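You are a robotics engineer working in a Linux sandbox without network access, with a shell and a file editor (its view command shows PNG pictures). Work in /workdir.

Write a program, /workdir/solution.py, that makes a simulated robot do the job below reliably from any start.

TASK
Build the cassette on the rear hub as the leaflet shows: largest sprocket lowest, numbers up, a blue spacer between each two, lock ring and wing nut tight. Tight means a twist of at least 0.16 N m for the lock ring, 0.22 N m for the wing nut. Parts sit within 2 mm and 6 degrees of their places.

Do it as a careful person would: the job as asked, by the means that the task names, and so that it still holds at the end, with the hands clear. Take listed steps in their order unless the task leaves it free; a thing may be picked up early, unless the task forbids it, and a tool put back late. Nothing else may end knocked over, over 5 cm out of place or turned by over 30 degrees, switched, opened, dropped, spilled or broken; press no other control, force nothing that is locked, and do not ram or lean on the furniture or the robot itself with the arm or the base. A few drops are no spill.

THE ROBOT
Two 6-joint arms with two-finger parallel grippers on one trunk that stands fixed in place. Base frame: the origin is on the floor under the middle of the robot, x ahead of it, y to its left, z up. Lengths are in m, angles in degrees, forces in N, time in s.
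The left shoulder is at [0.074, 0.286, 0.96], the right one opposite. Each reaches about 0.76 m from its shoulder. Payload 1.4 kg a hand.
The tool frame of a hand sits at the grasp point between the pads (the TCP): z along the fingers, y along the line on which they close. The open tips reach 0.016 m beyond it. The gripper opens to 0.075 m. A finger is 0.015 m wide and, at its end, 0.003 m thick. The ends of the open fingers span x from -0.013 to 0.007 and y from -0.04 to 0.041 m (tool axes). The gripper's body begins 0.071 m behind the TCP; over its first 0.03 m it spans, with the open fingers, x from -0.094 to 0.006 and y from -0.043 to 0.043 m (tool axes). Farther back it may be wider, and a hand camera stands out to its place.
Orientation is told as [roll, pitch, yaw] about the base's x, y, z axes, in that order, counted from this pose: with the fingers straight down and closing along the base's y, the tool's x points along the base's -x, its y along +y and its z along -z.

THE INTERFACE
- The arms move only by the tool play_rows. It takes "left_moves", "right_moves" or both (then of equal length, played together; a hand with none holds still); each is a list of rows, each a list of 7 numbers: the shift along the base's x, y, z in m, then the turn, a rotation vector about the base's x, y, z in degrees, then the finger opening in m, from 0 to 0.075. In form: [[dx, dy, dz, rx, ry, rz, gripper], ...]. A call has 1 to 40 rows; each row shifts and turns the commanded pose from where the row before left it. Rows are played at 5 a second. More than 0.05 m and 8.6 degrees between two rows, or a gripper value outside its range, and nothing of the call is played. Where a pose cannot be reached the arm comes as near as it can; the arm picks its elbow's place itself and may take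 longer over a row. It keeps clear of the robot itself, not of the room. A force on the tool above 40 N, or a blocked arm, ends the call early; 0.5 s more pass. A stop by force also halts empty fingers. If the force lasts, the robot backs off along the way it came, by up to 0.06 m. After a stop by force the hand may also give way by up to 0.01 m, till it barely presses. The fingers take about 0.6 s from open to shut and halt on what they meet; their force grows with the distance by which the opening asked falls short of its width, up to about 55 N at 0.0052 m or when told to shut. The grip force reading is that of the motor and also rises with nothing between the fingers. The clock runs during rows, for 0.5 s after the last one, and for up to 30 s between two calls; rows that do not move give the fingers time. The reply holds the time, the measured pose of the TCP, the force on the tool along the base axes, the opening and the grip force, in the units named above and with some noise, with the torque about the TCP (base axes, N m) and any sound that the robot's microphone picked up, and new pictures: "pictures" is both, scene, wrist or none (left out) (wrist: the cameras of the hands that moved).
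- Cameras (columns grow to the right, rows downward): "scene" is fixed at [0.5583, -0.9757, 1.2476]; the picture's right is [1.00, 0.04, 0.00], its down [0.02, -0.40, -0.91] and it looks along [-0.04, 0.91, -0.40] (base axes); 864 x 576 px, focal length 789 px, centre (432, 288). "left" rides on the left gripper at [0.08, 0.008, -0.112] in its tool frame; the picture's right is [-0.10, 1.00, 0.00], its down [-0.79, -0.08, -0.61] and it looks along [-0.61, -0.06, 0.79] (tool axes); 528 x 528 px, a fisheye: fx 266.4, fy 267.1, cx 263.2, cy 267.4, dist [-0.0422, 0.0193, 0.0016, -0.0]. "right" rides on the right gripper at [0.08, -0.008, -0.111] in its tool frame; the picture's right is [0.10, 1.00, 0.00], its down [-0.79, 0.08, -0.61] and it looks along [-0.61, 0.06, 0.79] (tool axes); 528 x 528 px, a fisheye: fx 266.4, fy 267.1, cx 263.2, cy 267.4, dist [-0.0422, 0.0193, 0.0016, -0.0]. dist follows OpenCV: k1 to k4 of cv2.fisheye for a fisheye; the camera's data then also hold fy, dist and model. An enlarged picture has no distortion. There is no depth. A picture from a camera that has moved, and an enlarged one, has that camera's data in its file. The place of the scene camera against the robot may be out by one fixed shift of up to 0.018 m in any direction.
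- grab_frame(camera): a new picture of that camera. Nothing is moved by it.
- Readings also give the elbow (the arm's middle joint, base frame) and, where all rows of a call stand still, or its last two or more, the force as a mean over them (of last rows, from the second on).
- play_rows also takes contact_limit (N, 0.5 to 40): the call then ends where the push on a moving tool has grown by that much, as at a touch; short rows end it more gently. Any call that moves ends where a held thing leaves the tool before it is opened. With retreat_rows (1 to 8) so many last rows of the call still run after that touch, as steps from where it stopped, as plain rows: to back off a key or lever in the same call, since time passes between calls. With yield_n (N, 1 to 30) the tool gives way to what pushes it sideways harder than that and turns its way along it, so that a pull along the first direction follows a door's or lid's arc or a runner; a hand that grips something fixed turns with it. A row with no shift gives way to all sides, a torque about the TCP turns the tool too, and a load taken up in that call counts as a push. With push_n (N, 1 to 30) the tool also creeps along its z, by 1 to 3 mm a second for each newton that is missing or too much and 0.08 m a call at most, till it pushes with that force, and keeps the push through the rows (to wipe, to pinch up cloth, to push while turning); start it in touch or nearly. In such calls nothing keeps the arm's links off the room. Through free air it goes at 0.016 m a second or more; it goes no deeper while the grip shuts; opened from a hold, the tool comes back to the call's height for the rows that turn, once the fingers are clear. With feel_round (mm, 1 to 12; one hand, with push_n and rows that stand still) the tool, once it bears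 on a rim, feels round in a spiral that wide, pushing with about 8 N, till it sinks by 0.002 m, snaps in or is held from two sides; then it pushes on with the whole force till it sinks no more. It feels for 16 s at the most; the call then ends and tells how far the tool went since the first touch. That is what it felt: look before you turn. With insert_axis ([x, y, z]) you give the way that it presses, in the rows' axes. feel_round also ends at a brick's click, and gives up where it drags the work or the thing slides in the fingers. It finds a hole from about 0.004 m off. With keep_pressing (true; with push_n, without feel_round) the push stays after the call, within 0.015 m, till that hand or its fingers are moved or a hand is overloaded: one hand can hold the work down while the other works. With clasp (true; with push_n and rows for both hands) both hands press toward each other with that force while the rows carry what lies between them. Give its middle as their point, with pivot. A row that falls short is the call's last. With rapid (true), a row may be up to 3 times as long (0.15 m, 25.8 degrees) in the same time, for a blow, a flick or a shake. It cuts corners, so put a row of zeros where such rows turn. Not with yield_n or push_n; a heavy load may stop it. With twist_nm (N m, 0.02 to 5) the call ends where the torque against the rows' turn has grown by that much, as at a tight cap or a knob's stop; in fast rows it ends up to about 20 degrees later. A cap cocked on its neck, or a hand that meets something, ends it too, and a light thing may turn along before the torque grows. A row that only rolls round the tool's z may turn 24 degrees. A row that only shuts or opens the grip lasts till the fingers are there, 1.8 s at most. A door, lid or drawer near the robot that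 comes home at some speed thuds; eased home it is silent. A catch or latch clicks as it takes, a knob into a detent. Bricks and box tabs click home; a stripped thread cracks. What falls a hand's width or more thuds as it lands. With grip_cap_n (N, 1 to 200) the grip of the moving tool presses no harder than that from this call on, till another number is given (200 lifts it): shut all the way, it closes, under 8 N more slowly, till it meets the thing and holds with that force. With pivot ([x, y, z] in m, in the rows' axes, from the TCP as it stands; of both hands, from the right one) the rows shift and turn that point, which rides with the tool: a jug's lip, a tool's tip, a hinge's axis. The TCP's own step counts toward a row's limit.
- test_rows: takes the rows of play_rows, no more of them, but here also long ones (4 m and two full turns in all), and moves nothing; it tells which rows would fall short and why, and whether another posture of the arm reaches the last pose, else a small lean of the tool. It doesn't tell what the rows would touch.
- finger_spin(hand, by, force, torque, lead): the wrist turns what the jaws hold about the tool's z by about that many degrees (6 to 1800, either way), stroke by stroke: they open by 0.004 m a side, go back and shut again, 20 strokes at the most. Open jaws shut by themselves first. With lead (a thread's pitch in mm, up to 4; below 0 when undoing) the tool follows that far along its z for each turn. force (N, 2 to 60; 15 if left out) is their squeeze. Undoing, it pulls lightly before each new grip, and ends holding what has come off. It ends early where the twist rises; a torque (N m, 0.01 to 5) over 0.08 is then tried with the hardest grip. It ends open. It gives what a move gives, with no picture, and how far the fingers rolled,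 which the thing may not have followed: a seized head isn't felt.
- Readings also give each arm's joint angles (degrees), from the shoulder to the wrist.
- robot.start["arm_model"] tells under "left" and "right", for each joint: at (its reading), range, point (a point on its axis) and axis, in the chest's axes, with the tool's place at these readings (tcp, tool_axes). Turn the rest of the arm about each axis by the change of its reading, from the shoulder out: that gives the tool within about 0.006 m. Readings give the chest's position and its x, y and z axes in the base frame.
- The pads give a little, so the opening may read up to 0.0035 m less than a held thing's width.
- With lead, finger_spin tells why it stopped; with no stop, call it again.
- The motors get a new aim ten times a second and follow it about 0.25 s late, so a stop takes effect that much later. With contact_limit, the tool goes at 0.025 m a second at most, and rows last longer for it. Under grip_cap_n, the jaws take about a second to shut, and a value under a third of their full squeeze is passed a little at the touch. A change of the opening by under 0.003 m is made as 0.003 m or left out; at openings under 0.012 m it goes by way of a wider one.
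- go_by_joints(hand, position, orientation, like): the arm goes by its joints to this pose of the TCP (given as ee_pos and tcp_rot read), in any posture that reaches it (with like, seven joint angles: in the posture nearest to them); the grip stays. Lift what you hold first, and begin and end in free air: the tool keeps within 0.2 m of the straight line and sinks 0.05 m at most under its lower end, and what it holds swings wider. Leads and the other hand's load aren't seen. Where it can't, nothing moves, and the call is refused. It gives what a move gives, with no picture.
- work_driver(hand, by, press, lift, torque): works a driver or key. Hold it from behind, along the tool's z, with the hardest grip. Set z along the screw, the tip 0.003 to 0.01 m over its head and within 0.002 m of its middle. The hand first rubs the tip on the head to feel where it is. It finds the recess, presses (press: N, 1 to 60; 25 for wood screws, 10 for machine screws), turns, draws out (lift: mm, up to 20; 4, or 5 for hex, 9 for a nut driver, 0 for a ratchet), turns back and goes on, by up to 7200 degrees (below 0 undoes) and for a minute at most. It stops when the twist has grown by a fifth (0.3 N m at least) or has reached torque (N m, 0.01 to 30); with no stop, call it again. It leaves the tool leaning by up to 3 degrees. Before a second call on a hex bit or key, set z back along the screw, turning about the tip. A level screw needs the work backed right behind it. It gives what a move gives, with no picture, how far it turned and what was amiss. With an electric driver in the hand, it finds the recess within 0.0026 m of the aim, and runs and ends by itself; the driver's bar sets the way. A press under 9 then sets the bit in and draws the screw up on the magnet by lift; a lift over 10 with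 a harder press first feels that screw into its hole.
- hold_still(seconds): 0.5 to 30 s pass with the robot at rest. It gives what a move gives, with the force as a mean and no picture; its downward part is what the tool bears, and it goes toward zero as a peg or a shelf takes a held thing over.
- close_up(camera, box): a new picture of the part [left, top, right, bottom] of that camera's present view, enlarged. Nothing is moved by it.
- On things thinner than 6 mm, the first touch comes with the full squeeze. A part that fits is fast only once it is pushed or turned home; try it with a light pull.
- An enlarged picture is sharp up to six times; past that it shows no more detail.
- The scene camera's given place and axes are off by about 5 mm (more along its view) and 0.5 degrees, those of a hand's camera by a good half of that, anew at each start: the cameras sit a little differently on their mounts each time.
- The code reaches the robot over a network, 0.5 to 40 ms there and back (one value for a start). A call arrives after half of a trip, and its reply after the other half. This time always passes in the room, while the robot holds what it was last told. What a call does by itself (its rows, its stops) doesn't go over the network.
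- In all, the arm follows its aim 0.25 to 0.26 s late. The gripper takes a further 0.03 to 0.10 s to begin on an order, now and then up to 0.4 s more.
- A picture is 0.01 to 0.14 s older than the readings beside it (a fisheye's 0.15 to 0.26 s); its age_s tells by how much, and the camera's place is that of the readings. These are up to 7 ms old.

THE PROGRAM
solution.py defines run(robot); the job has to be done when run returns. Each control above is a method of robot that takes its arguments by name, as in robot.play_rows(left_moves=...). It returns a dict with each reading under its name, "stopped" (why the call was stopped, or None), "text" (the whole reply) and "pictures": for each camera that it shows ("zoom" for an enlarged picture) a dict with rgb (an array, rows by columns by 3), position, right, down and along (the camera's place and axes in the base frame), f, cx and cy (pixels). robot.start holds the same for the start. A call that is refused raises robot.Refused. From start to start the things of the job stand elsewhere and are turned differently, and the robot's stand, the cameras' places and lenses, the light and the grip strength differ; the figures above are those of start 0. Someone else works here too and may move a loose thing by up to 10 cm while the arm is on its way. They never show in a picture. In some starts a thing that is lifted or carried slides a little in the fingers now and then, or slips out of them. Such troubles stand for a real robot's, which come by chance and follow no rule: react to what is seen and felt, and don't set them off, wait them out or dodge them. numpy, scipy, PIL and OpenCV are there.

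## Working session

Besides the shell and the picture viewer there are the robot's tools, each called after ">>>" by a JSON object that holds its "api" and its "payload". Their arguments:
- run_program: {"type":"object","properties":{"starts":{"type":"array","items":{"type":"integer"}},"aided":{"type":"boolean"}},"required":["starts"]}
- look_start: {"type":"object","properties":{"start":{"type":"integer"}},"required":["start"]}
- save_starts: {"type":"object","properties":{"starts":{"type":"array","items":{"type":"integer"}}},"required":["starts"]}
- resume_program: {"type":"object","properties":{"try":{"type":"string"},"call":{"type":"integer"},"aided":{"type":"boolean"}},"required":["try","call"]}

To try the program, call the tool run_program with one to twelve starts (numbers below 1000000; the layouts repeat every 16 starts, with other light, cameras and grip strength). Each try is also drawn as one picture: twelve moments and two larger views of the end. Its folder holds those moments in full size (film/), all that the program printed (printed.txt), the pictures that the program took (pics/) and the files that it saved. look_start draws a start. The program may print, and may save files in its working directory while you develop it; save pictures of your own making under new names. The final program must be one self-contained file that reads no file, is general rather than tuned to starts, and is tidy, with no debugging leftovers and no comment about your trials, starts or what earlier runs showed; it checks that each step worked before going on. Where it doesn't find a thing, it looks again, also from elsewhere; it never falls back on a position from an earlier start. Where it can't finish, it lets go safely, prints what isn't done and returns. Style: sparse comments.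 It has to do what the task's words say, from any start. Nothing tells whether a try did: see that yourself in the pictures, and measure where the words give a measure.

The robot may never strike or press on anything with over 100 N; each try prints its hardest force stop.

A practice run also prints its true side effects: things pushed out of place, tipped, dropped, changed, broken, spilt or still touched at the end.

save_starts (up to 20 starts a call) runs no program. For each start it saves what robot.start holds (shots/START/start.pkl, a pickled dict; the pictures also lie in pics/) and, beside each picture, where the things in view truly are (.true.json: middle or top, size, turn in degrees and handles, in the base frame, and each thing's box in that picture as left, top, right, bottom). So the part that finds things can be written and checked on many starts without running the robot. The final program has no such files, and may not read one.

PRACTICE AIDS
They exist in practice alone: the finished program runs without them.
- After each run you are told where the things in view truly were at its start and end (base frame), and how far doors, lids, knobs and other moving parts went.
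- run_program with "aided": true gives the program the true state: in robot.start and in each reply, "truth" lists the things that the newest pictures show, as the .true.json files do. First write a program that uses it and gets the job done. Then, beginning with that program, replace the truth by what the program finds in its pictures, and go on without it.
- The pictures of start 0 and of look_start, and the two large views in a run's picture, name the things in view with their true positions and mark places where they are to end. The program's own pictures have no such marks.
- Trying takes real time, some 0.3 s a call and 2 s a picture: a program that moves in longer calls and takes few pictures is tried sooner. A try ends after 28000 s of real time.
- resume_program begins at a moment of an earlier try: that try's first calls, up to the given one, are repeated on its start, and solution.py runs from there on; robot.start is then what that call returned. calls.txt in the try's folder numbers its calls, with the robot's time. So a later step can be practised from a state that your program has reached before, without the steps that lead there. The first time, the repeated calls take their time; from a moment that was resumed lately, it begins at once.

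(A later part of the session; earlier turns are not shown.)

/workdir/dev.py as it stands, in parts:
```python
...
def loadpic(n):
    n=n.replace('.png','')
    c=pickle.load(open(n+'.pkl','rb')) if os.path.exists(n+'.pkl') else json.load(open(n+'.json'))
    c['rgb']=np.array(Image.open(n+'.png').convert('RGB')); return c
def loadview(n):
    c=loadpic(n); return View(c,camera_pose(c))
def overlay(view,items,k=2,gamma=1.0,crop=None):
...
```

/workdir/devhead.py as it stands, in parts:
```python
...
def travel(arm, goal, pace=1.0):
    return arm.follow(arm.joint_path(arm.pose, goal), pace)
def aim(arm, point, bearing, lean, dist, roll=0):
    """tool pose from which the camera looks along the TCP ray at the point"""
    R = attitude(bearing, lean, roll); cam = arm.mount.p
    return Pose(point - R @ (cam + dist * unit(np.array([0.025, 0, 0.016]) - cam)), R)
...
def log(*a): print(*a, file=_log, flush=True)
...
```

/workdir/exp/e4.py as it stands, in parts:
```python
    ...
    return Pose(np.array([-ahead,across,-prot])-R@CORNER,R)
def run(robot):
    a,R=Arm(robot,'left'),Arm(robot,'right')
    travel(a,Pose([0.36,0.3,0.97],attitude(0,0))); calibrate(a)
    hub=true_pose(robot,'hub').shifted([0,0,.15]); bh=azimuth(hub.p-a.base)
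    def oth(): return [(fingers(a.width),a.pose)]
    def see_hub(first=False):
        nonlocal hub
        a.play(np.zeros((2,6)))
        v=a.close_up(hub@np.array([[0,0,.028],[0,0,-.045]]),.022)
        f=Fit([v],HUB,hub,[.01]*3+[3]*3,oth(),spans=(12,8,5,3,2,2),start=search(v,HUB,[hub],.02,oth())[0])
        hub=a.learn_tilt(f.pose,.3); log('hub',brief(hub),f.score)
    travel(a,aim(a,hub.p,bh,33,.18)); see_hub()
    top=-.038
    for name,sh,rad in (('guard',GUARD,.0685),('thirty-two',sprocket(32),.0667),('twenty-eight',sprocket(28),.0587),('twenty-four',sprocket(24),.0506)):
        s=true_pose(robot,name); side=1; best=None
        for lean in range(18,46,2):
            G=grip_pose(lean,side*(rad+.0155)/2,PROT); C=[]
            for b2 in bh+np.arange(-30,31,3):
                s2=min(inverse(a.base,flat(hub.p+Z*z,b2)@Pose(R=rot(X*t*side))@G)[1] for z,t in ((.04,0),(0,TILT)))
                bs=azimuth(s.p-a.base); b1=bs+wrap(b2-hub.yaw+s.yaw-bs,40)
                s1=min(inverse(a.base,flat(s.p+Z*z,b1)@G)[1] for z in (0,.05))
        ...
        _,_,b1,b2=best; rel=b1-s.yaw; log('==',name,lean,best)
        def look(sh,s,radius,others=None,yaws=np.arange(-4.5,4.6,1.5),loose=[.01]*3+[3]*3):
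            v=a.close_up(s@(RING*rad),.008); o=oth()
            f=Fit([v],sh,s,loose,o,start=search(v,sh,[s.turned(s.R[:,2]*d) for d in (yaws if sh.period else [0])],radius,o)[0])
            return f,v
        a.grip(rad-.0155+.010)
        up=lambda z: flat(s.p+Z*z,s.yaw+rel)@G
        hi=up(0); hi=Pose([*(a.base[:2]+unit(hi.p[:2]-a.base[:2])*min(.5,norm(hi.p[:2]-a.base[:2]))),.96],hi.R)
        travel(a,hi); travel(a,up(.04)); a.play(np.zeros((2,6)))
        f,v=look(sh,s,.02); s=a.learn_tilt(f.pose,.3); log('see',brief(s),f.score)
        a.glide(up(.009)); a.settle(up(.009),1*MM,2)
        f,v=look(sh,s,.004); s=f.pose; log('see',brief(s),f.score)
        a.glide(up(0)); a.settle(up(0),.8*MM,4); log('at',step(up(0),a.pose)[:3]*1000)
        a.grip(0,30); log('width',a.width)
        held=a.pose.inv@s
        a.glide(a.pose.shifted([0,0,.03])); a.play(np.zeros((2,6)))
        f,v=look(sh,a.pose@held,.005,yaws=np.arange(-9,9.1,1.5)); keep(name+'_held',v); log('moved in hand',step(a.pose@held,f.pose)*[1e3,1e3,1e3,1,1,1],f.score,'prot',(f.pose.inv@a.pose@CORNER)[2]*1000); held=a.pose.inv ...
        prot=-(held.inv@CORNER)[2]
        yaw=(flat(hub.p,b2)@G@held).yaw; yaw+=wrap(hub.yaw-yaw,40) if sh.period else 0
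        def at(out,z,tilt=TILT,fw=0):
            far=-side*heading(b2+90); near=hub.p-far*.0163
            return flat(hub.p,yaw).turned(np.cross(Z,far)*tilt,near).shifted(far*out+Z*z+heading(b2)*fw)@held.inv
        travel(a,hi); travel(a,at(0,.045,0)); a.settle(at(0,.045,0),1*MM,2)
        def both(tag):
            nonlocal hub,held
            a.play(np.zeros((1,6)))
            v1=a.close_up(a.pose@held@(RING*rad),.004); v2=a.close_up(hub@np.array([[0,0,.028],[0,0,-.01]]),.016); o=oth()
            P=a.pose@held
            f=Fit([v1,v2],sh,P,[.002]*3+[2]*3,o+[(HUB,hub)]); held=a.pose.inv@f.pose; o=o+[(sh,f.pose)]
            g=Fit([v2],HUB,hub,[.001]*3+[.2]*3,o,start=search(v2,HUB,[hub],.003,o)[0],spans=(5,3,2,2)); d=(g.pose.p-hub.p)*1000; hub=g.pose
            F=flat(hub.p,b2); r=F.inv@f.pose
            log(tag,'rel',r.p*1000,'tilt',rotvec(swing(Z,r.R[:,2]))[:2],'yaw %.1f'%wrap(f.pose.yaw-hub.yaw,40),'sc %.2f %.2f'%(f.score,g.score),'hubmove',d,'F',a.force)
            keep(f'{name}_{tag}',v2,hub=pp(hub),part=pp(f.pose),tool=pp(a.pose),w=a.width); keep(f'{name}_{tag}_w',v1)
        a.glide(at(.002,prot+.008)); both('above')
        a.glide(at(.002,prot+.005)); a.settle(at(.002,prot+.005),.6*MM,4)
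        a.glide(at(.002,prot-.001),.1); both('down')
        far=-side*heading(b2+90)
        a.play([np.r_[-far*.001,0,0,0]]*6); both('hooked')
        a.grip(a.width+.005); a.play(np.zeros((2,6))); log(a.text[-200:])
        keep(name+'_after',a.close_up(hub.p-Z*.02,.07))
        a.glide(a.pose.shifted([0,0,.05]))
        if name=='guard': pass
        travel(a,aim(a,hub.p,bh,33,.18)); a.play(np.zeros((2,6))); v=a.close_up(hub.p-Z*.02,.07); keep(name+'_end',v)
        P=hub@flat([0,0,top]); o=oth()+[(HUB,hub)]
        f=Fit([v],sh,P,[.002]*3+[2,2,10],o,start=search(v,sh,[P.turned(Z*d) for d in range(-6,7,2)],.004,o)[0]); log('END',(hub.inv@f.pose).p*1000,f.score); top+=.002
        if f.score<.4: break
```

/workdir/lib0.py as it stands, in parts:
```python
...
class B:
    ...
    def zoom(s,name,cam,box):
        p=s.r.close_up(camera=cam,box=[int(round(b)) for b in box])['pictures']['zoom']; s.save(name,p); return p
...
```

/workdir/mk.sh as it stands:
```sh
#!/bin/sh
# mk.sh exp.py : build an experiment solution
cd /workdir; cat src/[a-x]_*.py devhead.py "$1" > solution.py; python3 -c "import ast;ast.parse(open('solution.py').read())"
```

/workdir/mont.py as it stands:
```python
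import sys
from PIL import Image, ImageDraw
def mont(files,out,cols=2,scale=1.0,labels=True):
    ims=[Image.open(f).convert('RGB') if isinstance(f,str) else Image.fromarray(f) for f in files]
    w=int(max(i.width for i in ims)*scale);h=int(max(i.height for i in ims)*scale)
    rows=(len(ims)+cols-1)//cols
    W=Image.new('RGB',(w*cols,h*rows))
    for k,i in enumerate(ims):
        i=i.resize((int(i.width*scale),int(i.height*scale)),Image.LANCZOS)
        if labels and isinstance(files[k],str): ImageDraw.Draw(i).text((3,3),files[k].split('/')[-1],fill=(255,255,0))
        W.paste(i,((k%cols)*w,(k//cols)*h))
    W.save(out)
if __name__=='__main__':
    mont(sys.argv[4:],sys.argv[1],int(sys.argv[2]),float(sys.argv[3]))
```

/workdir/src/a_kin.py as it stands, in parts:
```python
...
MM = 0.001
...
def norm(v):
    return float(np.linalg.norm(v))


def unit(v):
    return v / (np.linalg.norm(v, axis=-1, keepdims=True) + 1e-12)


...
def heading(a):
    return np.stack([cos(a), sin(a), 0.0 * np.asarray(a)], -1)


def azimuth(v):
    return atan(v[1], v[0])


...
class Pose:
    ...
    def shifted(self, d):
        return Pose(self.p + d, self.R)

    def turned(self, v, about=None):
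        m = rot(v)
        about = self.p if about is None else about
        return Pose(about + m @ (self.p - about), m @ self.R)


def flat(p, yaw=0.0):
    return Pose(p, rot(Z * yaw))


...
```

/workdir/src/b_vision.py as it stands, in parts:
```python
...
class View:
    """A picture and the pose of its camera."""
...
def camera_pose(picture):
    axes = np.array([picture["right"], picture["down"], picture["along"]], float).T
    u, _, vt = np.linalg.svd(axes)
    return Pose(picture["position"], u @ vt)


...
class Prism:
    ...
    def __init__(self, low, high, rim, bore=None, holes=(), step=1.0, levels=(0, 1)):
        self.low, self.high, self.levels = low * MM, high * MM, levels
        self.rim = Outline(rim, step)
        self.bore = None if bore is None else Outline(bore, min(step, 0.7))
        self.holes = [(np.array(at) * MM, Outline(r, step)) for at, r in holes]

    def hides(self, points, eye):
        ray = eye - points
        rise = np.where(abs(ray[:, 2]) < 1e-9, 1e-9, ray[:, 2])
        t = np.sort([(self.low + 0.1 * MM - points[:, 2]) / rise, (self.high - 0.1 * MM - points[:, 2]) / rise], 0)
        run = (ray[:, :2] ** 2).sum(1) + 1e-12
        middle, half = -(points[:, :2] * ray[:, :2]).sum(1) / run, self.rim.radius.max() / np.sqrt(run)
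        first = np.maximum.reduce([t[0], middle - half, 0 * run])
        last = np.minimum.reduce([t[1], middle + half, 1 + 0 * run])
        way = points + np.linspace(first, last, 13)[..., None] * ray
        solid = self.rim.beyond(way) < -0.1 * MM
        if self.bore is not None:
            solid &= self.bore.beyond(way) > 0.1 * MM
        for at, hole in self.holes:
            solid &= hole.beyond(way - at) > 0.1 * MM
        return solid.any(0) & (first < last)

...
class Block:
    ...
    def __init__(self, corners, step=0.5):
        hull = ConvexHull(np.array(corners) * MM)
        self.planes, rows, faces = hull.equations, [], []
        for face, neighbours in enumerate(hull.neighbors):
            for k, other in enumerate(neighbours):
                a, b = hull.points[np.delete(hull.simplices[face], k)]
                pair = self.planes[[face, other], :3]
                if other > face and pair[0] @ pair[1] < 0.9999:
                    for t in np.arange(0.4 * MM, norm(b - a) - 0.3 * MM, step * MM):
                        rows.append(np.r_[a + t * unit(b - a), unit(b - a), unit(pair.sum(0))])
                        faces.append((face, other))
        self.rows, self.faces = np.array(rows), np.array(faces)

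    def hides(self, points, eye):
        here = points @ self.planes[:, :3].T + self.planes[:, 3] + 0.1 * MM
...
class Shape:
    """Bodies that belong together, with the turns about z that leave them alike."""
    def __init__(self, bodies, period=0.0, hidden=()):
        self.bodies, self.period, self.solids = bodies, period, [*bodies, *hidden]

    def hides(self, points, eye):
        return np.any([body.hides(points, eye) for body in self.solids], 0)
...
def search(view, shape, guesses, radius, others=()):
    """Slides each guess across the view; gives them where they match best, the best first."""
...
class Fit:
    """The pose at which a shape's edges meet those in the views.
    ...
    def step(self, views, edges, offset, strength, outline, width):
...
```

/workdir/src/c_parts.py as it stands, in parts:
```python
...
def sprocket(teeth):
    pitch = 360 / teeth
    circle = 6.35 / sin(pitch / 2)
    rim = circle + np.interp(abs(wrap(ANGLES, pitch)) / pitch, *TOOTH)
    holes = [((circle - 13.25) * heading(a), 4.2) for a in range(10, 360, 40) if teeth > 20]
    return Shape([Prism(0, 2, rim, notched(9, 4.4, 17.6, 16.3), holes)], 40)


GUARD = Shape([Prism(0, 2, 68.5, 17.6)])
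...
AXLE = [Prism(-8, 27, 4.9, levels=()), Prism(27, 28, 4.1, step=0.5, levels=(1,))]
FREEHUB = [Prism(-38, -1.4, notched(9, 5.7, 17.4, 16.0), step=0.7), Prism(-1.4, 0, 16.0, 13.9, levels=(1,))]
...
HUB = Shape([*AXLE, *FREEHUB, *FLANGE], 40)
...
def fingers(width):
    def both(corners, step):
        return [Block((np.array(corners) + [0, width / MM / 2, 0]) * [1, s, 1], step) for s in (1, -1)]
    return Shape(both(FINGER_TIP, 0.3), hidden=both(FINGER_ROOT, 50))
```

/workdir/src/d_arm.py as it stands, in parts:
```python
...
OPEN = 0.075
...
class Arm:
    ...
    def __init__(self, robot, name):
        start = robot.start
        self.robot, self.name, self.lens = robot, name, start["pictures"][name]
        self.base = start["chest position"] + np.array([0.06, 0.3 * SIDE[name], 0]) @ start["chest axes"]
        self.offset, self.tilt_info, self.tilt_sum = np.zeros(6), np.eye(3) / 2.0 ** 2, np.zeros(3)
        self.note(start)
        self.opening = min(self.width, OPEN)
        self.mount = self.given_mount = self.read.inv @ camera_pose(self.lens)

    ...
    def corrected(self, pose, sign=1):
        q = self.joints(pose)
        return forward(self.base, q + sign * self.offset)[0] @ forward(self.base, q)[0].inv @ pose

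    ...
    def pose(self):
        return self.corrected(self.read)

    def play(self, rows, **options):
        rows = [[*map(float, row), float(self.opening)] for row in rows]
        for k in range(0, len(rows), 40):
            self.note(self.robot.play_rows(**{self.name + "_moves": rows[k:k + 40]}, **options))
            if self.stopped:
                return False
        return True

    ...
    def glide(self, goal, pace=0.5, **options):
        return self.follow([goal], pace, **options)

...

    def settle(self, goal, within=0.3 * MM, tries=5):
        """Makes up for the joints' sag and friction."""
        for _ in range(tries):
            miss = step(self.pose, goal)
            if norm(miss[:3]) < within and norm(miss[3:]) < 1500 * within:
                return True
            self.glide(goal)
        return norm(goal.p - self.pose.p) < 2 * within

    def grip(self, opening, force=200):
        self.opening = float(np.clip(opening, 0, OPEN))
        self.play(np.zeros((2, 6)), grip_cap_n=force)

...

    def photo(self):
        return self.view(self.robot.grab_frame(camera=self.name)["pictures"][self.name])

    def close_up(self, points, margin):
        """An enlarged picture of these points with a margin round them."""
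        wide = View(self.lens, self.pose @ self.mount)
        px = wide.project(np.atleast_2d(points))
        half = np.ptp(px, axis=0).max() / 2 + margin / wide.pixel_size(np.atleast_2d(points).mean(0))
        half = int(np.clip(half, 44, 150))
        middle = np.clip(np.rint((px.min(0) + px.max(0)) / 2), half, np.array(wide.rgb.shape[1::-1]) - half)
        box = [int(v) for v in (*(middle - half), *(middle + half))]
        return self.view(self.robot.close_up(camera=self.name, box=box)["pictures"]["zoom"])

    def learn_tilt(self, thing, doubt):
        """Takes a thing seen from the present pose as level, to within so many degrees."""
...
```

>>> {"api": "run_program", "payload": {"starts": [0,9], "aided": true}}

```text
start 0: the program ran to its end; ended at 238 s after 136 calls; force stops 0; side effects: none; picture: runs/012_start0/film.png
truly, at the start (base frame, m): rear hub middle [0.544, 0.0, 0.829], turned -90.0 degrees; spoke guard middle [0.65, 0.346, 0.762], turned -88.0 degrees; thirty-two tooth sprocket middle [0.655, 0.186, 0.762], turned -88.0 degrees; spacer middle [0.535, -0.211, 0.764], turned -90.0 degrees; twenty-eight tooth sprocket middle [0.49, 0.346, 0.762], turned -88.0 degrees; spacer middle [0.535, -0.291, 0.764], turned -90.0 degrees; twenty-four tooth sprocket middle [0.489, 0.181, 0.762], turned -88.0 degrees; spacer middle [0.435, -0.126, 0.764], turned -90.0 degrees; twenty-one tooth sprocket middle [0.618, -0.137, 0.762], turned -90.0 degrees; spacer middle [0.46, -0.196, 0.764], turned -90.0 degrees; eighteen tooth sprocket middle [0.622, -0.367, 0.762], turned -90.0 degrees; spacer middle [0.468, -0.266, 0.764], turned -90.0 degrees; sixteen tooth sprocket middle [0.625, -0.255, 0.762], turned -90.0 degrees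; spacer middle [0.455, -0.336, 0.764], turned -90.0 degrees; fourteen tooth sprocket middle [0.512, -0.127, 0.762], turned -90.0 degrees; spacer middle [0.388, -0.181, 0.764], turned -90.0 degrees
truly, at the end (base frame, m): rear hub middle [0.544, 0.0, 0.829], turned -90.0 degrees; spoke guard middle [0.65, 0.346, 0.762], turned -88.0 degrees; thirty-two tooth sprocket middle [0.655, 0.186, 0.762], turned -88.0 degrees; spacer middle [0.535, -0.211, 0.764], turned -90.0 degrees; twenty-eight tooth sprocket middle [0.49, 0.346, 0.762], turned -88.0 degrees; spacer middle [0.535, -0.291, 0.764], turned -90.0 degrees; twenty-four tooth sprocket middle [0.489, 0.181, 0.762], turned -88.0 degrees; spacer middle [0.435, -0.126, 0.764], turned -90.0 degrees; twenty-one tooth sprocket middle [0.618, -0.137, 0.762], turned -90.0 degrees; spacer middle [0.46, -0.196, 0.764], turned -90.0 degrees; eighteen tooth sprocket middle [0.622, -0.367, 0.762], turned -90.0 degrees; spacer middle [0.468, -0.266, 0.764], turned -90.0 degrees; sixteen tooth sprocket middle [0.625, -0.255, 0.762], turned -90.0 degrees; spacer middle [0.455, -0.336, 0.764], turned -90.0 degrees; fourteen tooth sprocket middle [0.512, -0.127, 0.762], turned -90.0 degrees; spacer middle [0.388, -0.181, 0.764], turned -90.0 degrees

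start 9: the program ran to its end; ended at 239 s after 136 calls; force stops 0; side effects: none; picture: runs/012_start9/film.png
truly, at the start (base frame, m): rear hub middle [0.49, 0.1, 0.829], turned -90.0 degrees; spoke guard middle [0.562, 0.437, 0.762], turned -96.0 degrees; thirty-two tooth sprocket middle [0.547, 0.278, 0.762], turned -96.0 degrees; spacer middle [0.499, -0.112, 0.764], turned -87.0 degrees; twenty-eight tooth sprocket middle [0.405, 0.458, 0.762], turned -96.0 degrees; spacer middle [0.503, -0.192, 0.764], turned -87.0 degrees; twenty-four tooth sprocket middle [0.381, 0.294, 0.762], turned -96.0 degrees; spacer middle [0.395, -0.032, 0.764], turned -87.0 degrees; twenty-one tooth sprocket middle [0.579, -0.034, 0.762], turned -87.0 degrees; spacer middle [0.423, -0.101, 0.764], turned -87.0 degrees; eighteen tooth sprocket middle [0.593, -0.264, 0.762], turned -87.0 degrees; spacer middle [0.435, -0.17, 0.764], turned -87.0 degrees; sixteen tooth sprocket middle [0.591, -0.152, 0.762], turned -87.0 degrees; spacer middle [0.425, -0.241, 0.764], turned -87.0 degrees; fourteen tooth sprocket middle [0.472, -0.03, 0.762], turned -87.0 degrees; spacer middle [0.351, -0.089, 0.764], turned -87.0 degrees
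truly, at the end (base frame, m): rear hub middle [0.49, 0.1, 0.829], turned -90.0 degrees; spoke guard middle [0.562, 0.437, 0.762], turned -96.0 degrees; thirty-two tooth sprocket middle [0.547, 0.278, 0.762], turned -96.0 degrees; spacer middle [0.499, -0.112, 0.764], turned -87.0 degrees; twenty-eight tooth sprocket middle [0.405, 0.458, 0.762], turned -96.0 degrees; spacer middle [0.503, -0.192, 0.764], turned -87.0 degrees; twenty-four tooth sprocket middle [0.381, 0.294, 0.762], turned -96.0 degrees; spacer middle [0.395, -0.032, 0.764], turned -87.0 degrees; twenty-one tooth sprocket middle [0.579, -0.034, 0.762], turned -87.0 degrees; spacer middle [0.423, -0.101, 0.764], turned -87.0 degrees; eighteen tooth sprocket middle [0.593, -0.264, 0.762], turned -87.0 degrees; spacer middle [0.435, -0.17, 0.764], turned -87.0 degrees; sixteen tooth sprocket middle [0.591, -0.152, 0.762], turned -87.0 degrees; spacer middle [0.425, -0.241, 0.764], turned -87.0 degrees; fourteen tooth sprocket middle [0.472, -0.03, 0.762], turned -87.0 degrees; spacer middle [0.351, -0.089, 0.764], turned -87.0 degrees
```

```bash
cd /workdir && cat runs/012_start*/log.txt | tr -s ' ' | cut -c1-170
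```

```text
A mean [ 0.03 -0.22 0.6 ] std [0.52 0.35 0.69] creep [0. 0.]
B mean [0.25 0.93 1.57] std [0.38 0.31 0.69] creep [0. 0.]
B2 mean [0.17 1.08 1.92] std [0.8 0.37 0.68] creep [0. 0.]
B3 mean [-0.75 0.98 1.7 ] std [0.55 0.38 0.83] creep [0. 0.1]
D mean [0.2 1.17 2.1 ] std [0.13 0.18 0.48] creep [0. 0.]
C mean [-0.4 0.03 0.13] std [0.28 0.54 0.34] creep [0.81 0. ]
C2 mean [-0.87 -0.23 -0.75] std [0.46 0.27 0.54] creep [0. 0.]
E mean [0.63 0.4 1.65] std [0.47 0.4 0.39] creep [0. 0.]
grip 0.03 [-0.7 -0.1 -1.6] 0.0304
grip 0 [-0.7 0. -1.7] 0.0
grip 0.075 [-0.7 0. -1.7] 0.0744
A mean [ 1.63 -0.23 3.88] std [0.69 0.22 0.85] creep [0.2 0.33]
B mean [0.8 0.08 2.42] std [0.78 0.09 0.98] creep [0.14 0.1 ]
B2 mean [0.13 0. 1.43] std [0.58 0.18 0.95] creep [0. 0.]
B3 mean [-0.22 0.02 2.9 ] std [0.45 0.25 0.59] creep [0.1 0. ]
D mean [ 0.83 -0.33 3.32] std [0.21 0.14 0.67] creep [0.32 0. ]
C mean [-0.27 -0.87 0.03] std [0.3 0.4 0.36] creep [0. 0.]
C2 mean [-0.42 -0.92 -0.68] std [0.2 0.25 0.53] creep [0. 0.]
E mean [-0.95 -0.72 -0.4 ] std [0.59 0.3 0.55] creep [0.1 0. ]
grip 0.03 [ 0. -0.4 0. ] 0.0298
grip 0 [ 1.1 -0.5 0.2] 0.0
grip 0.075 [ 1.1 -0.6 0.6] 0.0746
A mean [ 0.97 -0.28 1.82] std [0.88 0.64 0.84] creep [0. 0.]
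B mean [0.32 1.57 1.47] std [0.4 0.21 0.78] creep [0. 0.]
B2 mean [0.72 1.6 2.73] std [0.67 0.17 0.65] creep [0. 0.]
B3 mean [-0.08 0.98 2.18] std [0.83 0.48 0.6 ] creep [0. 0.]
D mean [0.53 0.75 2.88] std [0.5 0.15 0.36] creep [0. 0.]
C mean [ 0.15 0.27 -0.05] std [0.41 0.24 0.35] creep [0. 0.]
C2 mean [-0.12 0.13 -0.55] std [0.3 0.47 0.51] creep [0. 0.]
E mean [1.37 0.83 1.58] std [0.67 0.34 0.75] creep [0.61 0.14]
grip 0.03 [-0.5 -0.1 -0.4] 0.0306
grip 0 [ 0. -0.2 -0.3] 0.0
grip 0.075 [-0.6 -0.1 -1.4] 0.075
A mean [0.28 0.05 2.43] std [0.83 1.07 1.17] creep [0. 0.]
B mean [-1.38 0.18 0.4 ] std [0.72 0.39 1.32] creep [0. 0.]
B2 mean [0. 0.42 3.42] std [0.8 0.19 0.92] creep [0. 0.]
B3 mean [-0.93 0.18 3.43] std [0.78 0.3 0.95] creep [0. 0.]
D mean [-0.67 0.47 2.1 ] std [0.69 0.21 1.13] creep [0. 0.]
C mean [-0.92 0.07 -0.08] std [0.73 0.42 1.26] creep [0. 0.]
C2 mean [-0.97 -0.28 -1.03] std [0.55 0.28 1.27] creep [0. 0.]
E mean [-1.32 0.18 -0.87] std [0.34 0.28 1.57] creep [0.1 0. ]
grip 0.03 [ 0. 0. -0.1] 0.0304
grip 0 [-0.2 0.1 -0.5] 0.0
grip 0.075 [-0.2 -0.1 -0.5] 0.075
```

```bash
cd /workdir && cat > t9.py <<'EOF'
from dev import *
ims=[]
for n in ('066','070'):
    v=loadview(f'runs/011_start0/pics/{n}_zoom'); sh=sprocket(32); g0=flat([.650,.186,.761],-88)
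    R=[]
    for d in range(-12,13,3):
        g=g0.shifted(unit(g0.p-v.pose.p)*d*MM)
        s=search(v,sh,[g.turned(Z*a) for a in np.arange(-4.5,4.6,1.5)],.02)[0]
        f=Fit([v],sh,g0,[.01]*3+[3]*3,start=s); R.append((f.score,f.pose)); print(n,d,f.pose.p*1000,'%.2f %.1f'%(f.score,f.pose.yaw))
    ims.append(overlay(v,[(sh,max(R,key=lambda r:r[0])[1])],2,.8))
mont(ims,'pics/m1.png',2,.7)
EOF
python3 t9.py; sed -n 69,76p runs/011_start0/calls.txt | cut -c1-200
```

```text
066 -12 [645.79 186.42 771.67] 0.18 -88.1
066 -9 [647.38 185.74 770.98] 0.19 -87.8
066 -6 [651.71 184.17 768.83] 0.29 -88.0
066 -3 [656.92 183.07 765.14] 0.45 -88.3
066 0 [659.54 182.69 763.45] 0.84 -88.6
066 3 [659.55 182.69 763.45] 0.84 -88.6
066 6 [659.55 182.69 763.45] 0.84 -88.6
066 9 [659.54 182.69 763.45] 0.84 -88.6
066 12 [659.55 182.69 763.45] 0.84 -88.6
070 -12 [640.12 181.05 772.97] 0.20 -92.0
070 -9 [646.19 184.67 770.72] 0.23 -88.6
070 -6 [655.9  182.98 766.51] 0.47 -88.8
070 -3 [658.04 182.78 765.61] 0.80 -88.7
070 0 [658.03 182.78 765.62] 0.80 -88.7
070 3 [658.68 182.64 766.23] 0.56 -88.7
070 6 [658.67 182.7  766.27] 0.56 -88.6
070 9 [658.67 182.72 766.27] 0.55 -88.6
070 12 [658.7  182.72 766.26] 0.56 -88.6
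69 66.4 s play_rows
70 67.1 s play_rows
71 67.8 s play_rows
72 69.0 s play_rows
73 69.7 s play_rows
74 69.7 s close_up
75 69.7 s close_up
76 70.7 s play_rows
```

View /workdir/pics/m1.png

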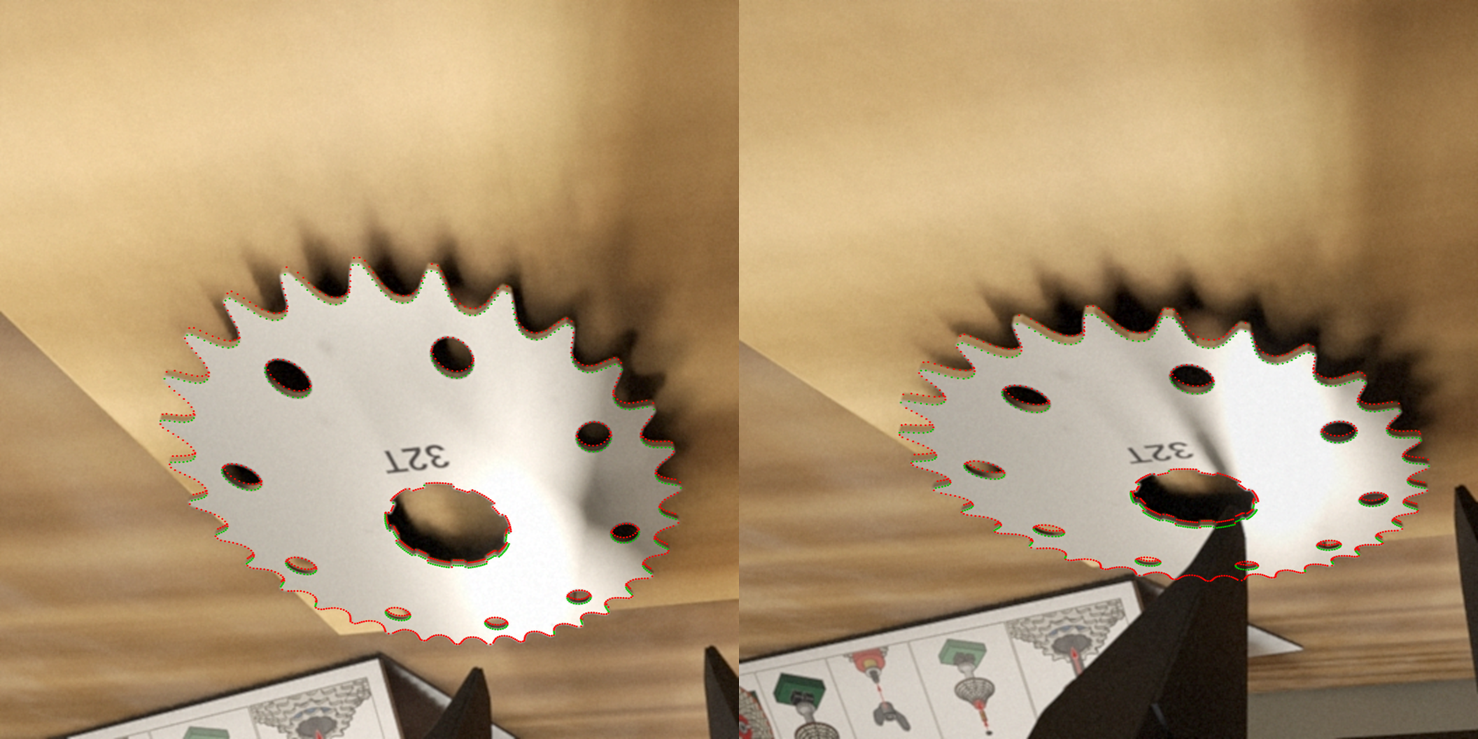

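```bash
cd /workdir && python3 - <<'EOF'
s=open('src/d_arm.py').read()
a=s.index('    def settle('); b=s.index('    def grip(')
s=s[:a]+'''    def rest(self):
        for _ in range(4):
            if self.still:
                return
            before = self.read
            self.play(np.zeros((1, 6)))
            self.still = norm(self.read.p - before.p) < 0.25 * MM

    def settle(self, goal, within=0.6 * MM, tries=4, shake=2.0 * MM):
        """Makes up for sag; a fading shake keeps the joints from sticking."""
        way = unit(heading(azimuth(goal.p - self.base) + 70) + 1.3 * Z) * shake * 1.5
        wobble = np.diff([0, 1, -0.8, 0.6, -0.45, 0.3, -0.15, 0, 0])[:, None] * np.r_[way, 0, 0, 0]
        for k in range(tries):
            miss = step(self.read, self.corrected(goal, -1))
            if k and norm(miss[:3]) < within and norm(miss[3:]) < 1000 * within:
                break
            self.play(wobble + np.eye(len(wobble))[:, :1] * miss * (k > 0))
        return norm(goal.p - self.pose.p)

'''+s[b:]
s=s.replace('''        rows = [[*map(float, row), float(self.opening)] for row in rows]
''','''        rows, self.still = [[*map(float, row), float(self.opening)] for row in rows], False
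''')
s=s.replace("        self.opening = min(self.width, OPEN)\n","        self.opening, self.still = min(self.width, OPEN), True\n")
s=s.replace('''    def photo(self):
''','''    def photo(self):
        self.rest()
''')
s=s.replace('''        wide = View(self.lens''','''        self.rest()
        wide = View(self.lens''')
open('src/d_arm.py','w').write(s)
s=open('src/b_vision.py').read()
s+='''

def locate(views, shape, guess, radius, turns=(0,), tilt=1.0, others=(), tries=3):
    """The best fit within a radius of the guess, trying these turns about its axis."""
    ray = unit(guess.p - views[0].pose.p)
    pace = np.clip(1.2 * MM * norm(guess.p - views[0].pose.p) / shape.radius, 3 * MM, 8 * MM)
    depths = np.arange(-int(radius / pace), int(radius / pace) + 1) * pace
    guesses = [(guess @ flat(0 * Z, turn)).shifted(ray * depth) for depth in depths for turn in turns]
    loose = [radius] * 3 + [tilt, tilt, max(1.0, np.ptp(turns))]
    fits = [Fit(views, shape, guess, loose, others, start=start)
            for start in search(views[0], shape, guesses, radius, others)[:tries] or [guess]]
    return max(fits, key=lambda fit: fit.score)
'''
s=s.replace('''        self.bodies, self.period, self.solids = bodies, period, [*bodies, *hidden]
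''','''        self.bodies, self.period, self.solids = bodies, period, [*bodies, *hidden]
        self.radius = max(body.radius for body in bodies)
''')
s=s.replace('''        self.holes = [(np.array(at)''','''        self.radius = self.rim.radius.max()
        self.holes = [(np.array(at)''').replace("self.rim.radius.max() / np.sqrt(run)","self.radius / np.sqrt(run)")
s=s.replace('''        self.rows, self.faces = np.array(rows), np.array(faces)
''','''        self.rows, self.faces = np.array(rows), np.array(faces)
        self.radius = np.hypot(*hull.points[:, :2].T).max()
''')
open('src/b_vision.py','w').write(s)

s=open('exp/e4.py').read()
s=s.replace("        a.play(np.zeros((2,6)))\n        v=a.close_up(hub@","        v=a.close_up(hub@")
s=s.replace("f=Fit([v],HUB,hub,[.01]*3+[3]*3,oth(),spans=(12,8,5,3,2,2),start=search(v,HUB,[hub],.02,oth())[0])","f=locate([v],HUB,hub,.018,(-2,2),3,oth())")
s=s.replace("f=Fit([v],sh,s,loose,o,start=search(v,sh,[s.turned(s.R[:,2]*d) for d in (yaws if sh.period else [0])],radius,o)[0])","f=locate([v],sh,s,radius,yaws if sh.period else [0],2,o)")
s=s.replace("travel(a,up(.04)); a.play(np.zeros((2,6)))","travel(a,up(.04))").replace("look(sh,s,.02)","look(sh,s,.016)")
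s=s.replace("a.glide(up(.009)); a.settle(up(.009),1*MM,2)","a.glide(up(.012))")
s=s.replace("a.glide(up(0)); a.settle(up(0),.8*MM,4); log('at',step(up(0),a.pose)[:3]*1000)","""a.glide(up(0)); a.settle(up(0),.8*MM,4); log('at',step(up(0),a.pose)[:3]*1000)
        f,v=look(sh,s,.002,yaws=[0]); s=f.pose; log('at seen',step(up(0),a.pose)[:3]*1000,f.score)""")
s=s.replace("a.glide(a.pose.shifted([0,0,.03])); a.play(np.zeros((2,6)))","a.glide(a.pose.shifted([0,0,.03]))")
s=s.replace("; a.settle(at(0,.045,0),1*MM,2)","").replace("            a.play(np.zeros((1,6)))\n            v1","            a.rest()\n            v1")
s=s.replace("a.glide(at(.002,prot+.005)); a.settle(at(.002,prot+.005),.6*MM,4)\n        a.glide(at(.002,prot-.001),.1); both('down')",
"a.glide(at(.002,prot+.005)); a.settle(at(.002,prot+.005),.6*MM,4); both('near')\n        d=at(.002,prot-.002).p-a.pose.p; a.play([np.r_[d/7,0,0,0]]*7); both('down')")
s=s.replace("; log(a.text[-200:])","").replace("travel(a,aim(a,hub.p,bh,33,.18)); a.play(np.zeros((2,6))); v=","travel(a,aim(a,hub.p,bh,33,.18)); see_hub(); v=")
s=s.replace("def see_hub(first=False):","def see_hub(first=False):\n        global HUB").replace("        if name=='guard': pass\n","        HUB=Shape([*AXLE,*FREEHUB],40)\n").replace("def run(robot):\n","def run(robot):\n    global HUB\n")
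s=s.replace("f=locate([v],HUB,hub,.018,(-2,2),3,oth())\n        hub=a.learn_tilt(f.pose,.3)","f=locate([v],HUB,hub,.018 if first else .004,(-2,2) if first else (0,),3 if first else .3,oth())\n        hub=a.learn_tilt(f.pose,.3) if first else f.pose").replace("travel(a,aim(a,hub.p,bh,33,.18)); see_hub()\n","travel(a,aim(a,hub.p,bh,33,.18)); see_hub(True)\n")
open('exp/e4.py','w').write(s)
EOF
./mk.sh exp/e4.py
```

```text
(no output)
```

>>> {"api": "run_program", "payload": {"starts": [0,9,4], "aided": true}}

```text
start 0: the program ran to its end; ended at 63 s after 63 calls; force stops 0; side effects: none; picture: runs/013_start0/film.png
truly, at the start (base frame, m): rear hub middle [0.544, 0.0, 0.829], turned -90.0 degrees; spoke guard middle [0.65, 0.346, 0.762], turned -88.0 degrees; thirty-two tooth sprocket middle [0.655, 0.186, 0.762], turned -88.0 degrees; spacer middle [0.535, -0.211, 0.764], turned -90.0 degrees; twenty-eight tooth sprocket middle [0.49, 0.346, 0.762], turned -88.0 degrees; spacer middle [0.535, -0.291, 0.764], turned -90.0 degrees; twenty-four tooth sprocket middle [0.489, 0.181, 0.762], turned -88.0 degrees; spacer middle [0.435, -0.126, 0.764], turned -90.0 degrees; twenty-one tooth sprocket middle [0.618, -0.137, 0.762], turned -90.0 degrees; spacer middle [0.46, -0.196, 0.764], turned -90.0 degrees; eighteen tooth sprocket middle [0.622, -0.367, 0.762], turned -90.0 degrees; spacer middle [0.468, -0.266, 0.764], turned -90.0 degrees; sixteen tooth sprocket middle [0.625, -0.255, 0.762], turned -90.0 degrees; spacer middle [0.455, -0.336, 0.764], turned -90.0 degrees; fourteen tooth sprocket middle [0.512, -0.127, 0.762], turned -90.0 degrees; spacer middle [0.388, -0.181, 0.764], turned -90.0 degrees
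truly, at the end (base frame, m): rear hub middle [0.544, 0.0, 0.829], turned -90.0 degrees; spoke guard middle [0.543, -0.002, 0.887], turned -128.0 degrees; thirty-two tooth sprocket middle [0.655, 0.186, 0.762], turned -88.0 degrees; spacer middle [0.535, -0.211, 0.764], turned -90.0 degrees; twenty-eight tooth sprocket middle [0.49, 0.346, 0.762], turned -88.0 degrees; spacer middle [0.535, -0.291, 0.764], turned -90.0 degrees; twenty-four tooth sprocket middle [0.489, 0.181, 0.762], turned -88.0 degrees; spacer middle [0.435, -0.126, 0.764], turned -90.0 degrees; twenty-one tooth sprocket middle [0.618, -0.137, 0.762], turned -90.0 degrees; spacer middle [0.46, -0.196, 0.764], turned -90.0 degrees; eighteen tooth sprocket middle [0.622, -0.367, 0.762], turned -90.0 degrees; spacer middle [0.468, -0.266, 0.764], turned -90.0 degrees; sixteen tooth sprocket middle [0.625, -0.255, 0.762], turned -90.0 degrees; spacer middle [0.455, -0.336, 0.764], turned -90.0 degrees; fourteen tooth sprocket middle [0.512, -0.127, 0.762], turned -90.0 degrees; spacer middle [0.388, -0.181, 0.764], turned -90.0 degrees

start 9: the program ran to its end; ended at 63 s after 60 calls; force stops 0; side effects: none; picture: runs/013_start9/film.png
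truly, at the start (base frame, m): rear hub middle [0.49, 0.1, 0.829], turned -90.0 degrees; spoke guard middle [0.562, 0.437, 0.762], turned -96.0 degrees; thirty-two tooth sprocket middle [0.547, 0.278, 0.762], turned -96.0 degrees; spacer middle [0.499, -0.112, 0.764], turned -87.0 degrees; twenty-eight tooth sprocket middle [0.405, 0.458, 0.762], turned -96.0 degrees; spacer middle [0.503, -0.192, 0.764], turned -87.0 degrees; twenty-four tooth sprocket middle [0.381, 0.294, 0.762], turned -96.0 degrees; spacer middle [0.395, -0.032, 0.764], turned -87.0 degrees; twenty-one tooth sprocket middle [0.579, -0.034, 0.762], turned -87.0 degrees; spacer middle [0.423, -0.101, 0.764], turned -87.0 degrees; eighteen tooth sprocket middle [0.593, -0.264, 0.762], turned -87.0 degrees; spacer middle [0.435, -0.17, 0.764], turned -87.0 degrees; sixteen tooth sprocket middle [0.591, -0.152, 0.762], turned -87.0 degrees; spacer middle [0.425, -0.241, 0.764], turned -87.0 degrees; fourteen tooth sprocket middle [0.472, -0.03, 0.762], turned -87.0 degrees; spacer middle [0.351, -0.089, 0.764], turned -87.0 degrees
truly, at the end (base frame, m): rear hub middle [0.49, 0.1, 0.829], turned -90.0 degrees; spoke guard middle [0.564, 0.47, 0.762], turned -91.0 degrees; thirty-two tooth sprocket middle [0.547, 0.278, 0.762], turned -96.0 degrees; spacer middle [0.499, -0.112, 0.764], turned -87.0 degrees; twenty-eight tooth sprocket middle [0.405, 0.458, 0.762], turned -96.0 degrees; spacer middle [0.503, -0.192, 0.764], turned -87.0 degrees; twenty-four tooth sprocket middle [0.381, 0.294, 0.762], turned -96.0 degrees; spacer middle [0.395, -0.032, 0.764], turned -87.0 degrees; twenty-one tooth sprocket middle [0.579, -0.034, 0.762], turned -87.0 degrees; spacer middle [0.423, -0.101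, 0.764], turned -87.0 degrees; eighteen tooth sprocket middle [0.593, -0.264, 0.762], turned -87.0 degrees; spacer middle [0.435, -0.17, 0.764], turned -87.0 degrees; sixteen tooth sprocket middle [0.591, -0.152, 0.762], turned -87.0 degrees; spacer middle [0.425, -0.241, 0.764], turned -87.0 degrees; fourteen tooth sprocket middle [0.472, -0.03, 0.762], turned -87.0 degrees; spacer middle [0.351, -0.089, 0.764], turned -87.0 degrees

start 4: the program ran to its end; ended at 61 s after 61 calls; force stops 0; side effects: none; picture: runs/013_start4/film.png
truly, at the start (base frame, m): rear hub middle [0.44, 0.15, 0.829], turned -90.0 degrees; spoke guard middle [0.491, 0.475, 0.762], turned -92.0 degrees; thirty-two tooth sprocket middle [0.487, 0.315, 0.762], turned -92.0 degrees; spacer middle [0.435, -0.061, 0.764], turned -90.0 degrees; twenty-eight tooth sprocket middle [0.332, 0.484, 0.762], turned -92.0 degrees; spacer middle [0.435, -0.141, 0.764], turned -90.0 degrees; twenty-four tooth sprocket middle [0.321, 0.319, 0.762], turned -92.0 degrees; spacer middle [0.335, 0.024, 0.764], turned -90.0 degrees; twenty-one tooth sprocket middle [0.518, 0.013, 0.762], turned -90.0 degrees; spacer middle [0.36, -0.046, 0.764], turned -90.0 degrees; eighteen tooth sprocket middle [0.522, -0.217, 0.762], turned -90.0 degrees; spacer middle [0.368, -0.116, 0.764], turned -90.0 degrees; sixteen tooth sprocket middle [0.525, -0.105, 0.762], turned -90.0 degrees; spacer middle [0.355, -0.186, 0.764], turned -90.0 degrees; fourteen tooth sprocket middle [0.412, 0.023, 0.762], turned -90.0 degrees; spacer middle [0.288, -0.031, 0.764], turned -90.0 degrees
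truly, at the end (base frame, m): rear hub middle [0.44, 0.15, 0.829], turned -90.0 degrees; spoke guard middle [0.441, 0.151, 0.887], turned -122.0 degrees; thirty-two tooth sprocket middle [0.487, 0.315, 0.762], turned -92.0 degrees; spacer middle [0.435, -0.061, 0.764], turned -90.0 degrees; twenty-eight tooth sprocket middle [0.332, 0.484, 0.762], turned -92.0 degrees; spacer middle [0.435, -0.141, 0.764], turned -90.0 degrees; twenty-four tooth sprocket middle [0.321, 0.319, 0.762], turned -92.0 degrees; spacer middle [0.335, 0.024, 0.764], turned -90.0 degrees; twenty-one tooth sprocket middle [0.518, 0.013, 0.762], turned -90.0 degrees; spacer middle [0.36, -0.046, 0.764], turned -90.0 degrees; eighteen tooth sprocket middle [0.522, -0.217, 0.762], turned -90.0 degrees; spacer middle [0.368, -0.116, 0.764], turned -90.0 degrees; sixteen tooth sprocket middle [0.525, -0.105, 0.762], turned -90.0 degrees; spacer middle [0.355, -0.186, 0.764], turned -90.0 degrees; fourteen tooth sprocket middle [0.412, 0.023, 0.762], turned -90.0 degrees; spacer middle [0.288, -0.031, 0.764], turned -90.0 degrees
```

```bash
cd /workdir && cat runs/013_start*/log.txt | tr -s ' ' | sed 's/np.float64//g' | sed -E 's/([0-9]\.[0-9][0-9])[0-9]+/\1/g' | cut -c1-170
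```

```text
cal left [ 2.26 -0.6 3.09] 0.59
hub [536.72 -0.67 892.07] yaw -90.6 tilt [-0.05 -0.03] 0.72
== guard 30 ((1.98), (4.10), (22.79), (-19.77))
see [641.03 350.16 761.42] yaw -89.3 tilt [0.48 0.05] 0.91
see [640.82 350.53 761.47] yaw -89.3 tilt [0.52 0.1 ] 0.91
at [-1.48 -0.15 -1.36]
at seen [-1.87 2.56 -2.24] 0.93
width 0.04
moved in hand [ 2.79 4.52 0.07 0.02 0.03 -0.11] 0.91 prot -2.92
above rel [-1.36 0.53 11.69] tilt [7.54 0.34] yaw -0.5 sc 0.91 0.49 hubmove [-1.66 -1.77 -0.47] F [1.1 1.5 0.5]
near rel [ 3.63 14.54 8.59] tilt [10.68 -1.52] yaw 0.8 sc 0.14 0.61 hubmove [-0.32 -1.55 0.54] F [2.9 0.2 3.5]
down rel [ 3.13 15.38 4.19] tilt [13.18 -1.4 ] yaw 1.4 sc 0.14 0.46 hubmove [-1.03 -1.35 -0.31] F [1.2 3.7 3.9]
hooked rel [ 3.09 15.36 2.62] tilt [13.42 -1.75] yaw 1.4 sc 0.15 0.42 hubmove [-0.32 1.18 0.3 ] F [2.9 0.4 3.7]
hub [534.95 -1.15 893.62] yaw -90.5 tilt [-0.41 0.31] 0.34
END [ 1.15 -2.71 -39.9 ] 0.13
cal left [ 0.01 -0.76 3. ] 0.68
hub [443.81 154.01 889.22] yaw -88.3 tilt [-0.03 0.03] 0.68
== guard 18 ((9.63), (23.17), (14.74), (-21.52))
see [492.82 477.48 760.81] yaw -96.1 tilt [0.3 0.22] 0.82
see [492.92 476.83 759.41] yaw -96.1 tilt [ 0.27 -0.11] 0.83
at [-0.01 -0.55 -0.6 ]
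at seen [-0.23 -0.82 -0.99] 0.83
width 0.04
moved in hand [ 0.46 -0.42 0.11 0.03 0.17 0.03] 0.86 prot -3.77
above rel [ 1.99 1.14 14.76] tilt [ 7.89 -0.46] yaw -0.1 sc 0.87 0.12 hubmove [-1.62 -2.62 0.58] F [1. 0.9 0.7]
near rel [-0.46 -0.42 5.8 ] tilt [8.07 0.22] yaw 0.2 sc 0.91 0.40 hubmove [-1.15 -1.01 -0.33] F [-0.1 0.1 -0.5]
down rel [ 1.42 -0.61 2.99] tilt [ 8.09 -0.08] yaw 0.1 sc 0.91 0.52 hubmove [-0.69 -0.38 -0.58] F [0.7 0.1 0.9]
hooked rel [1.67 0.89 2.51] tilt [8. 0.03] yaw 0.3 sc 0.91 0.53 hubmove [ 0.91 1.46 -0.68] F [ 0.1 -0.9 1.2]
hub [440.41 148.02 890.21] yaw -88.3 tilt [-0.24 0.27] 0.38
END [ 1.07 2.04 -35.96] 0.24
cal left [ 2.18 -0.64 -1.12] 0.63
hub [481.63 103.62 889.19] yaw -89.2 tilt [-0.06 -0.04] 0.78
== guard 18 ((9.64), (10.12), (8.20), (-24.97))
see [551.78 441.61 760.48] yaw -97.2 tilt [0.07 0.1 ] 0.86
see [551.85 441.29 760.86] yaw -97.2 tilt [0.09 0.13] 0.90
at [0.73 0.55 1.09]
at seen [0.27 1.57 0.81] 0.92
width 0.00
moved in hand [-3.21 0.94 -4.07 -0.31 -0.51 0.07] 0.17 prot 4.59
above rel [-1.1 0.51 1.58] tilt [ 8.15 -0.68] yaw -0.1 sc 0.18 0.64 hubmove [-0.69 -1.67 0.22] F [ 1.8 0.1 -0.5]
near rel [ 1.45 -3.43 -0.6 ] tilt [ 8.61 -1.32] yaw 0.0 sc 0.13 0.63 hubmove [ 0.82 2. -0.35] F [ 1.5 -0.4 0.7]
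down rel [-0.69 -2.59 -9.51] tilt [7.84 0.09] yaw 0.1 sc 0.15 0.60 hubmove [0.09 0.53 0.22] F [ 1.5 -1.3 1.3]
hooked rel [ 0.18 4.05 -9.36] tilt [7.82 0.13] yaw 0.3 sc 0.11 0.64 hubmove [-0.24 -0.07 0.12] F [1.1 0.3 0.8]
hub [482.04 101.01 889.02] yaw -89.7 tilt [-0.21 -0.03] 0.74
END [ -0.65 -0.58 -37.97] 0.19
```

```bash
cd /workdir && cat > t9.py <<'EOF'
from dev import *
ims=[]
def ov(f):
    c=loadpic('runs/'+f); v=View(c,camera_pose(c)); H,P,T=(Pose(*c[k]) for k in ('hub','part','tool')); o=[(fingers(c['w']),T)]
    return overlay(v,[(HUB,H,o+[(GUARD,P)]),(GUARD,P,o+[(HUB,H)]),(o[0][0],T)],2,.6)[::2,::2] if 0 else cv2.resize(overlay(v,[(HUB,H,o+[(GUARD,P)]),(GUARD,P,o+[(HUB,H)]),(o[0][0],T)],2,.55),(528,528),interpolation=cv2.INTER_AREA)
ims=[ov('013_start4/guard_above'),ov('013_start4/guard_hooked'),'runs/013_start4/guard_after.png',ov('013_start0/guard_above'),'runs/013_start0/guard_near_w.png',sorted(glob.glob('runs/013_start9/pics/*zoom.png'))[4]]
mont(ims,'pics/m1.png',3,1)
EOF
python3 t9.py; grep -h width runs/013*/log.txt
```

```text
width 0.0492
width 0.0493
width 0.0002
```

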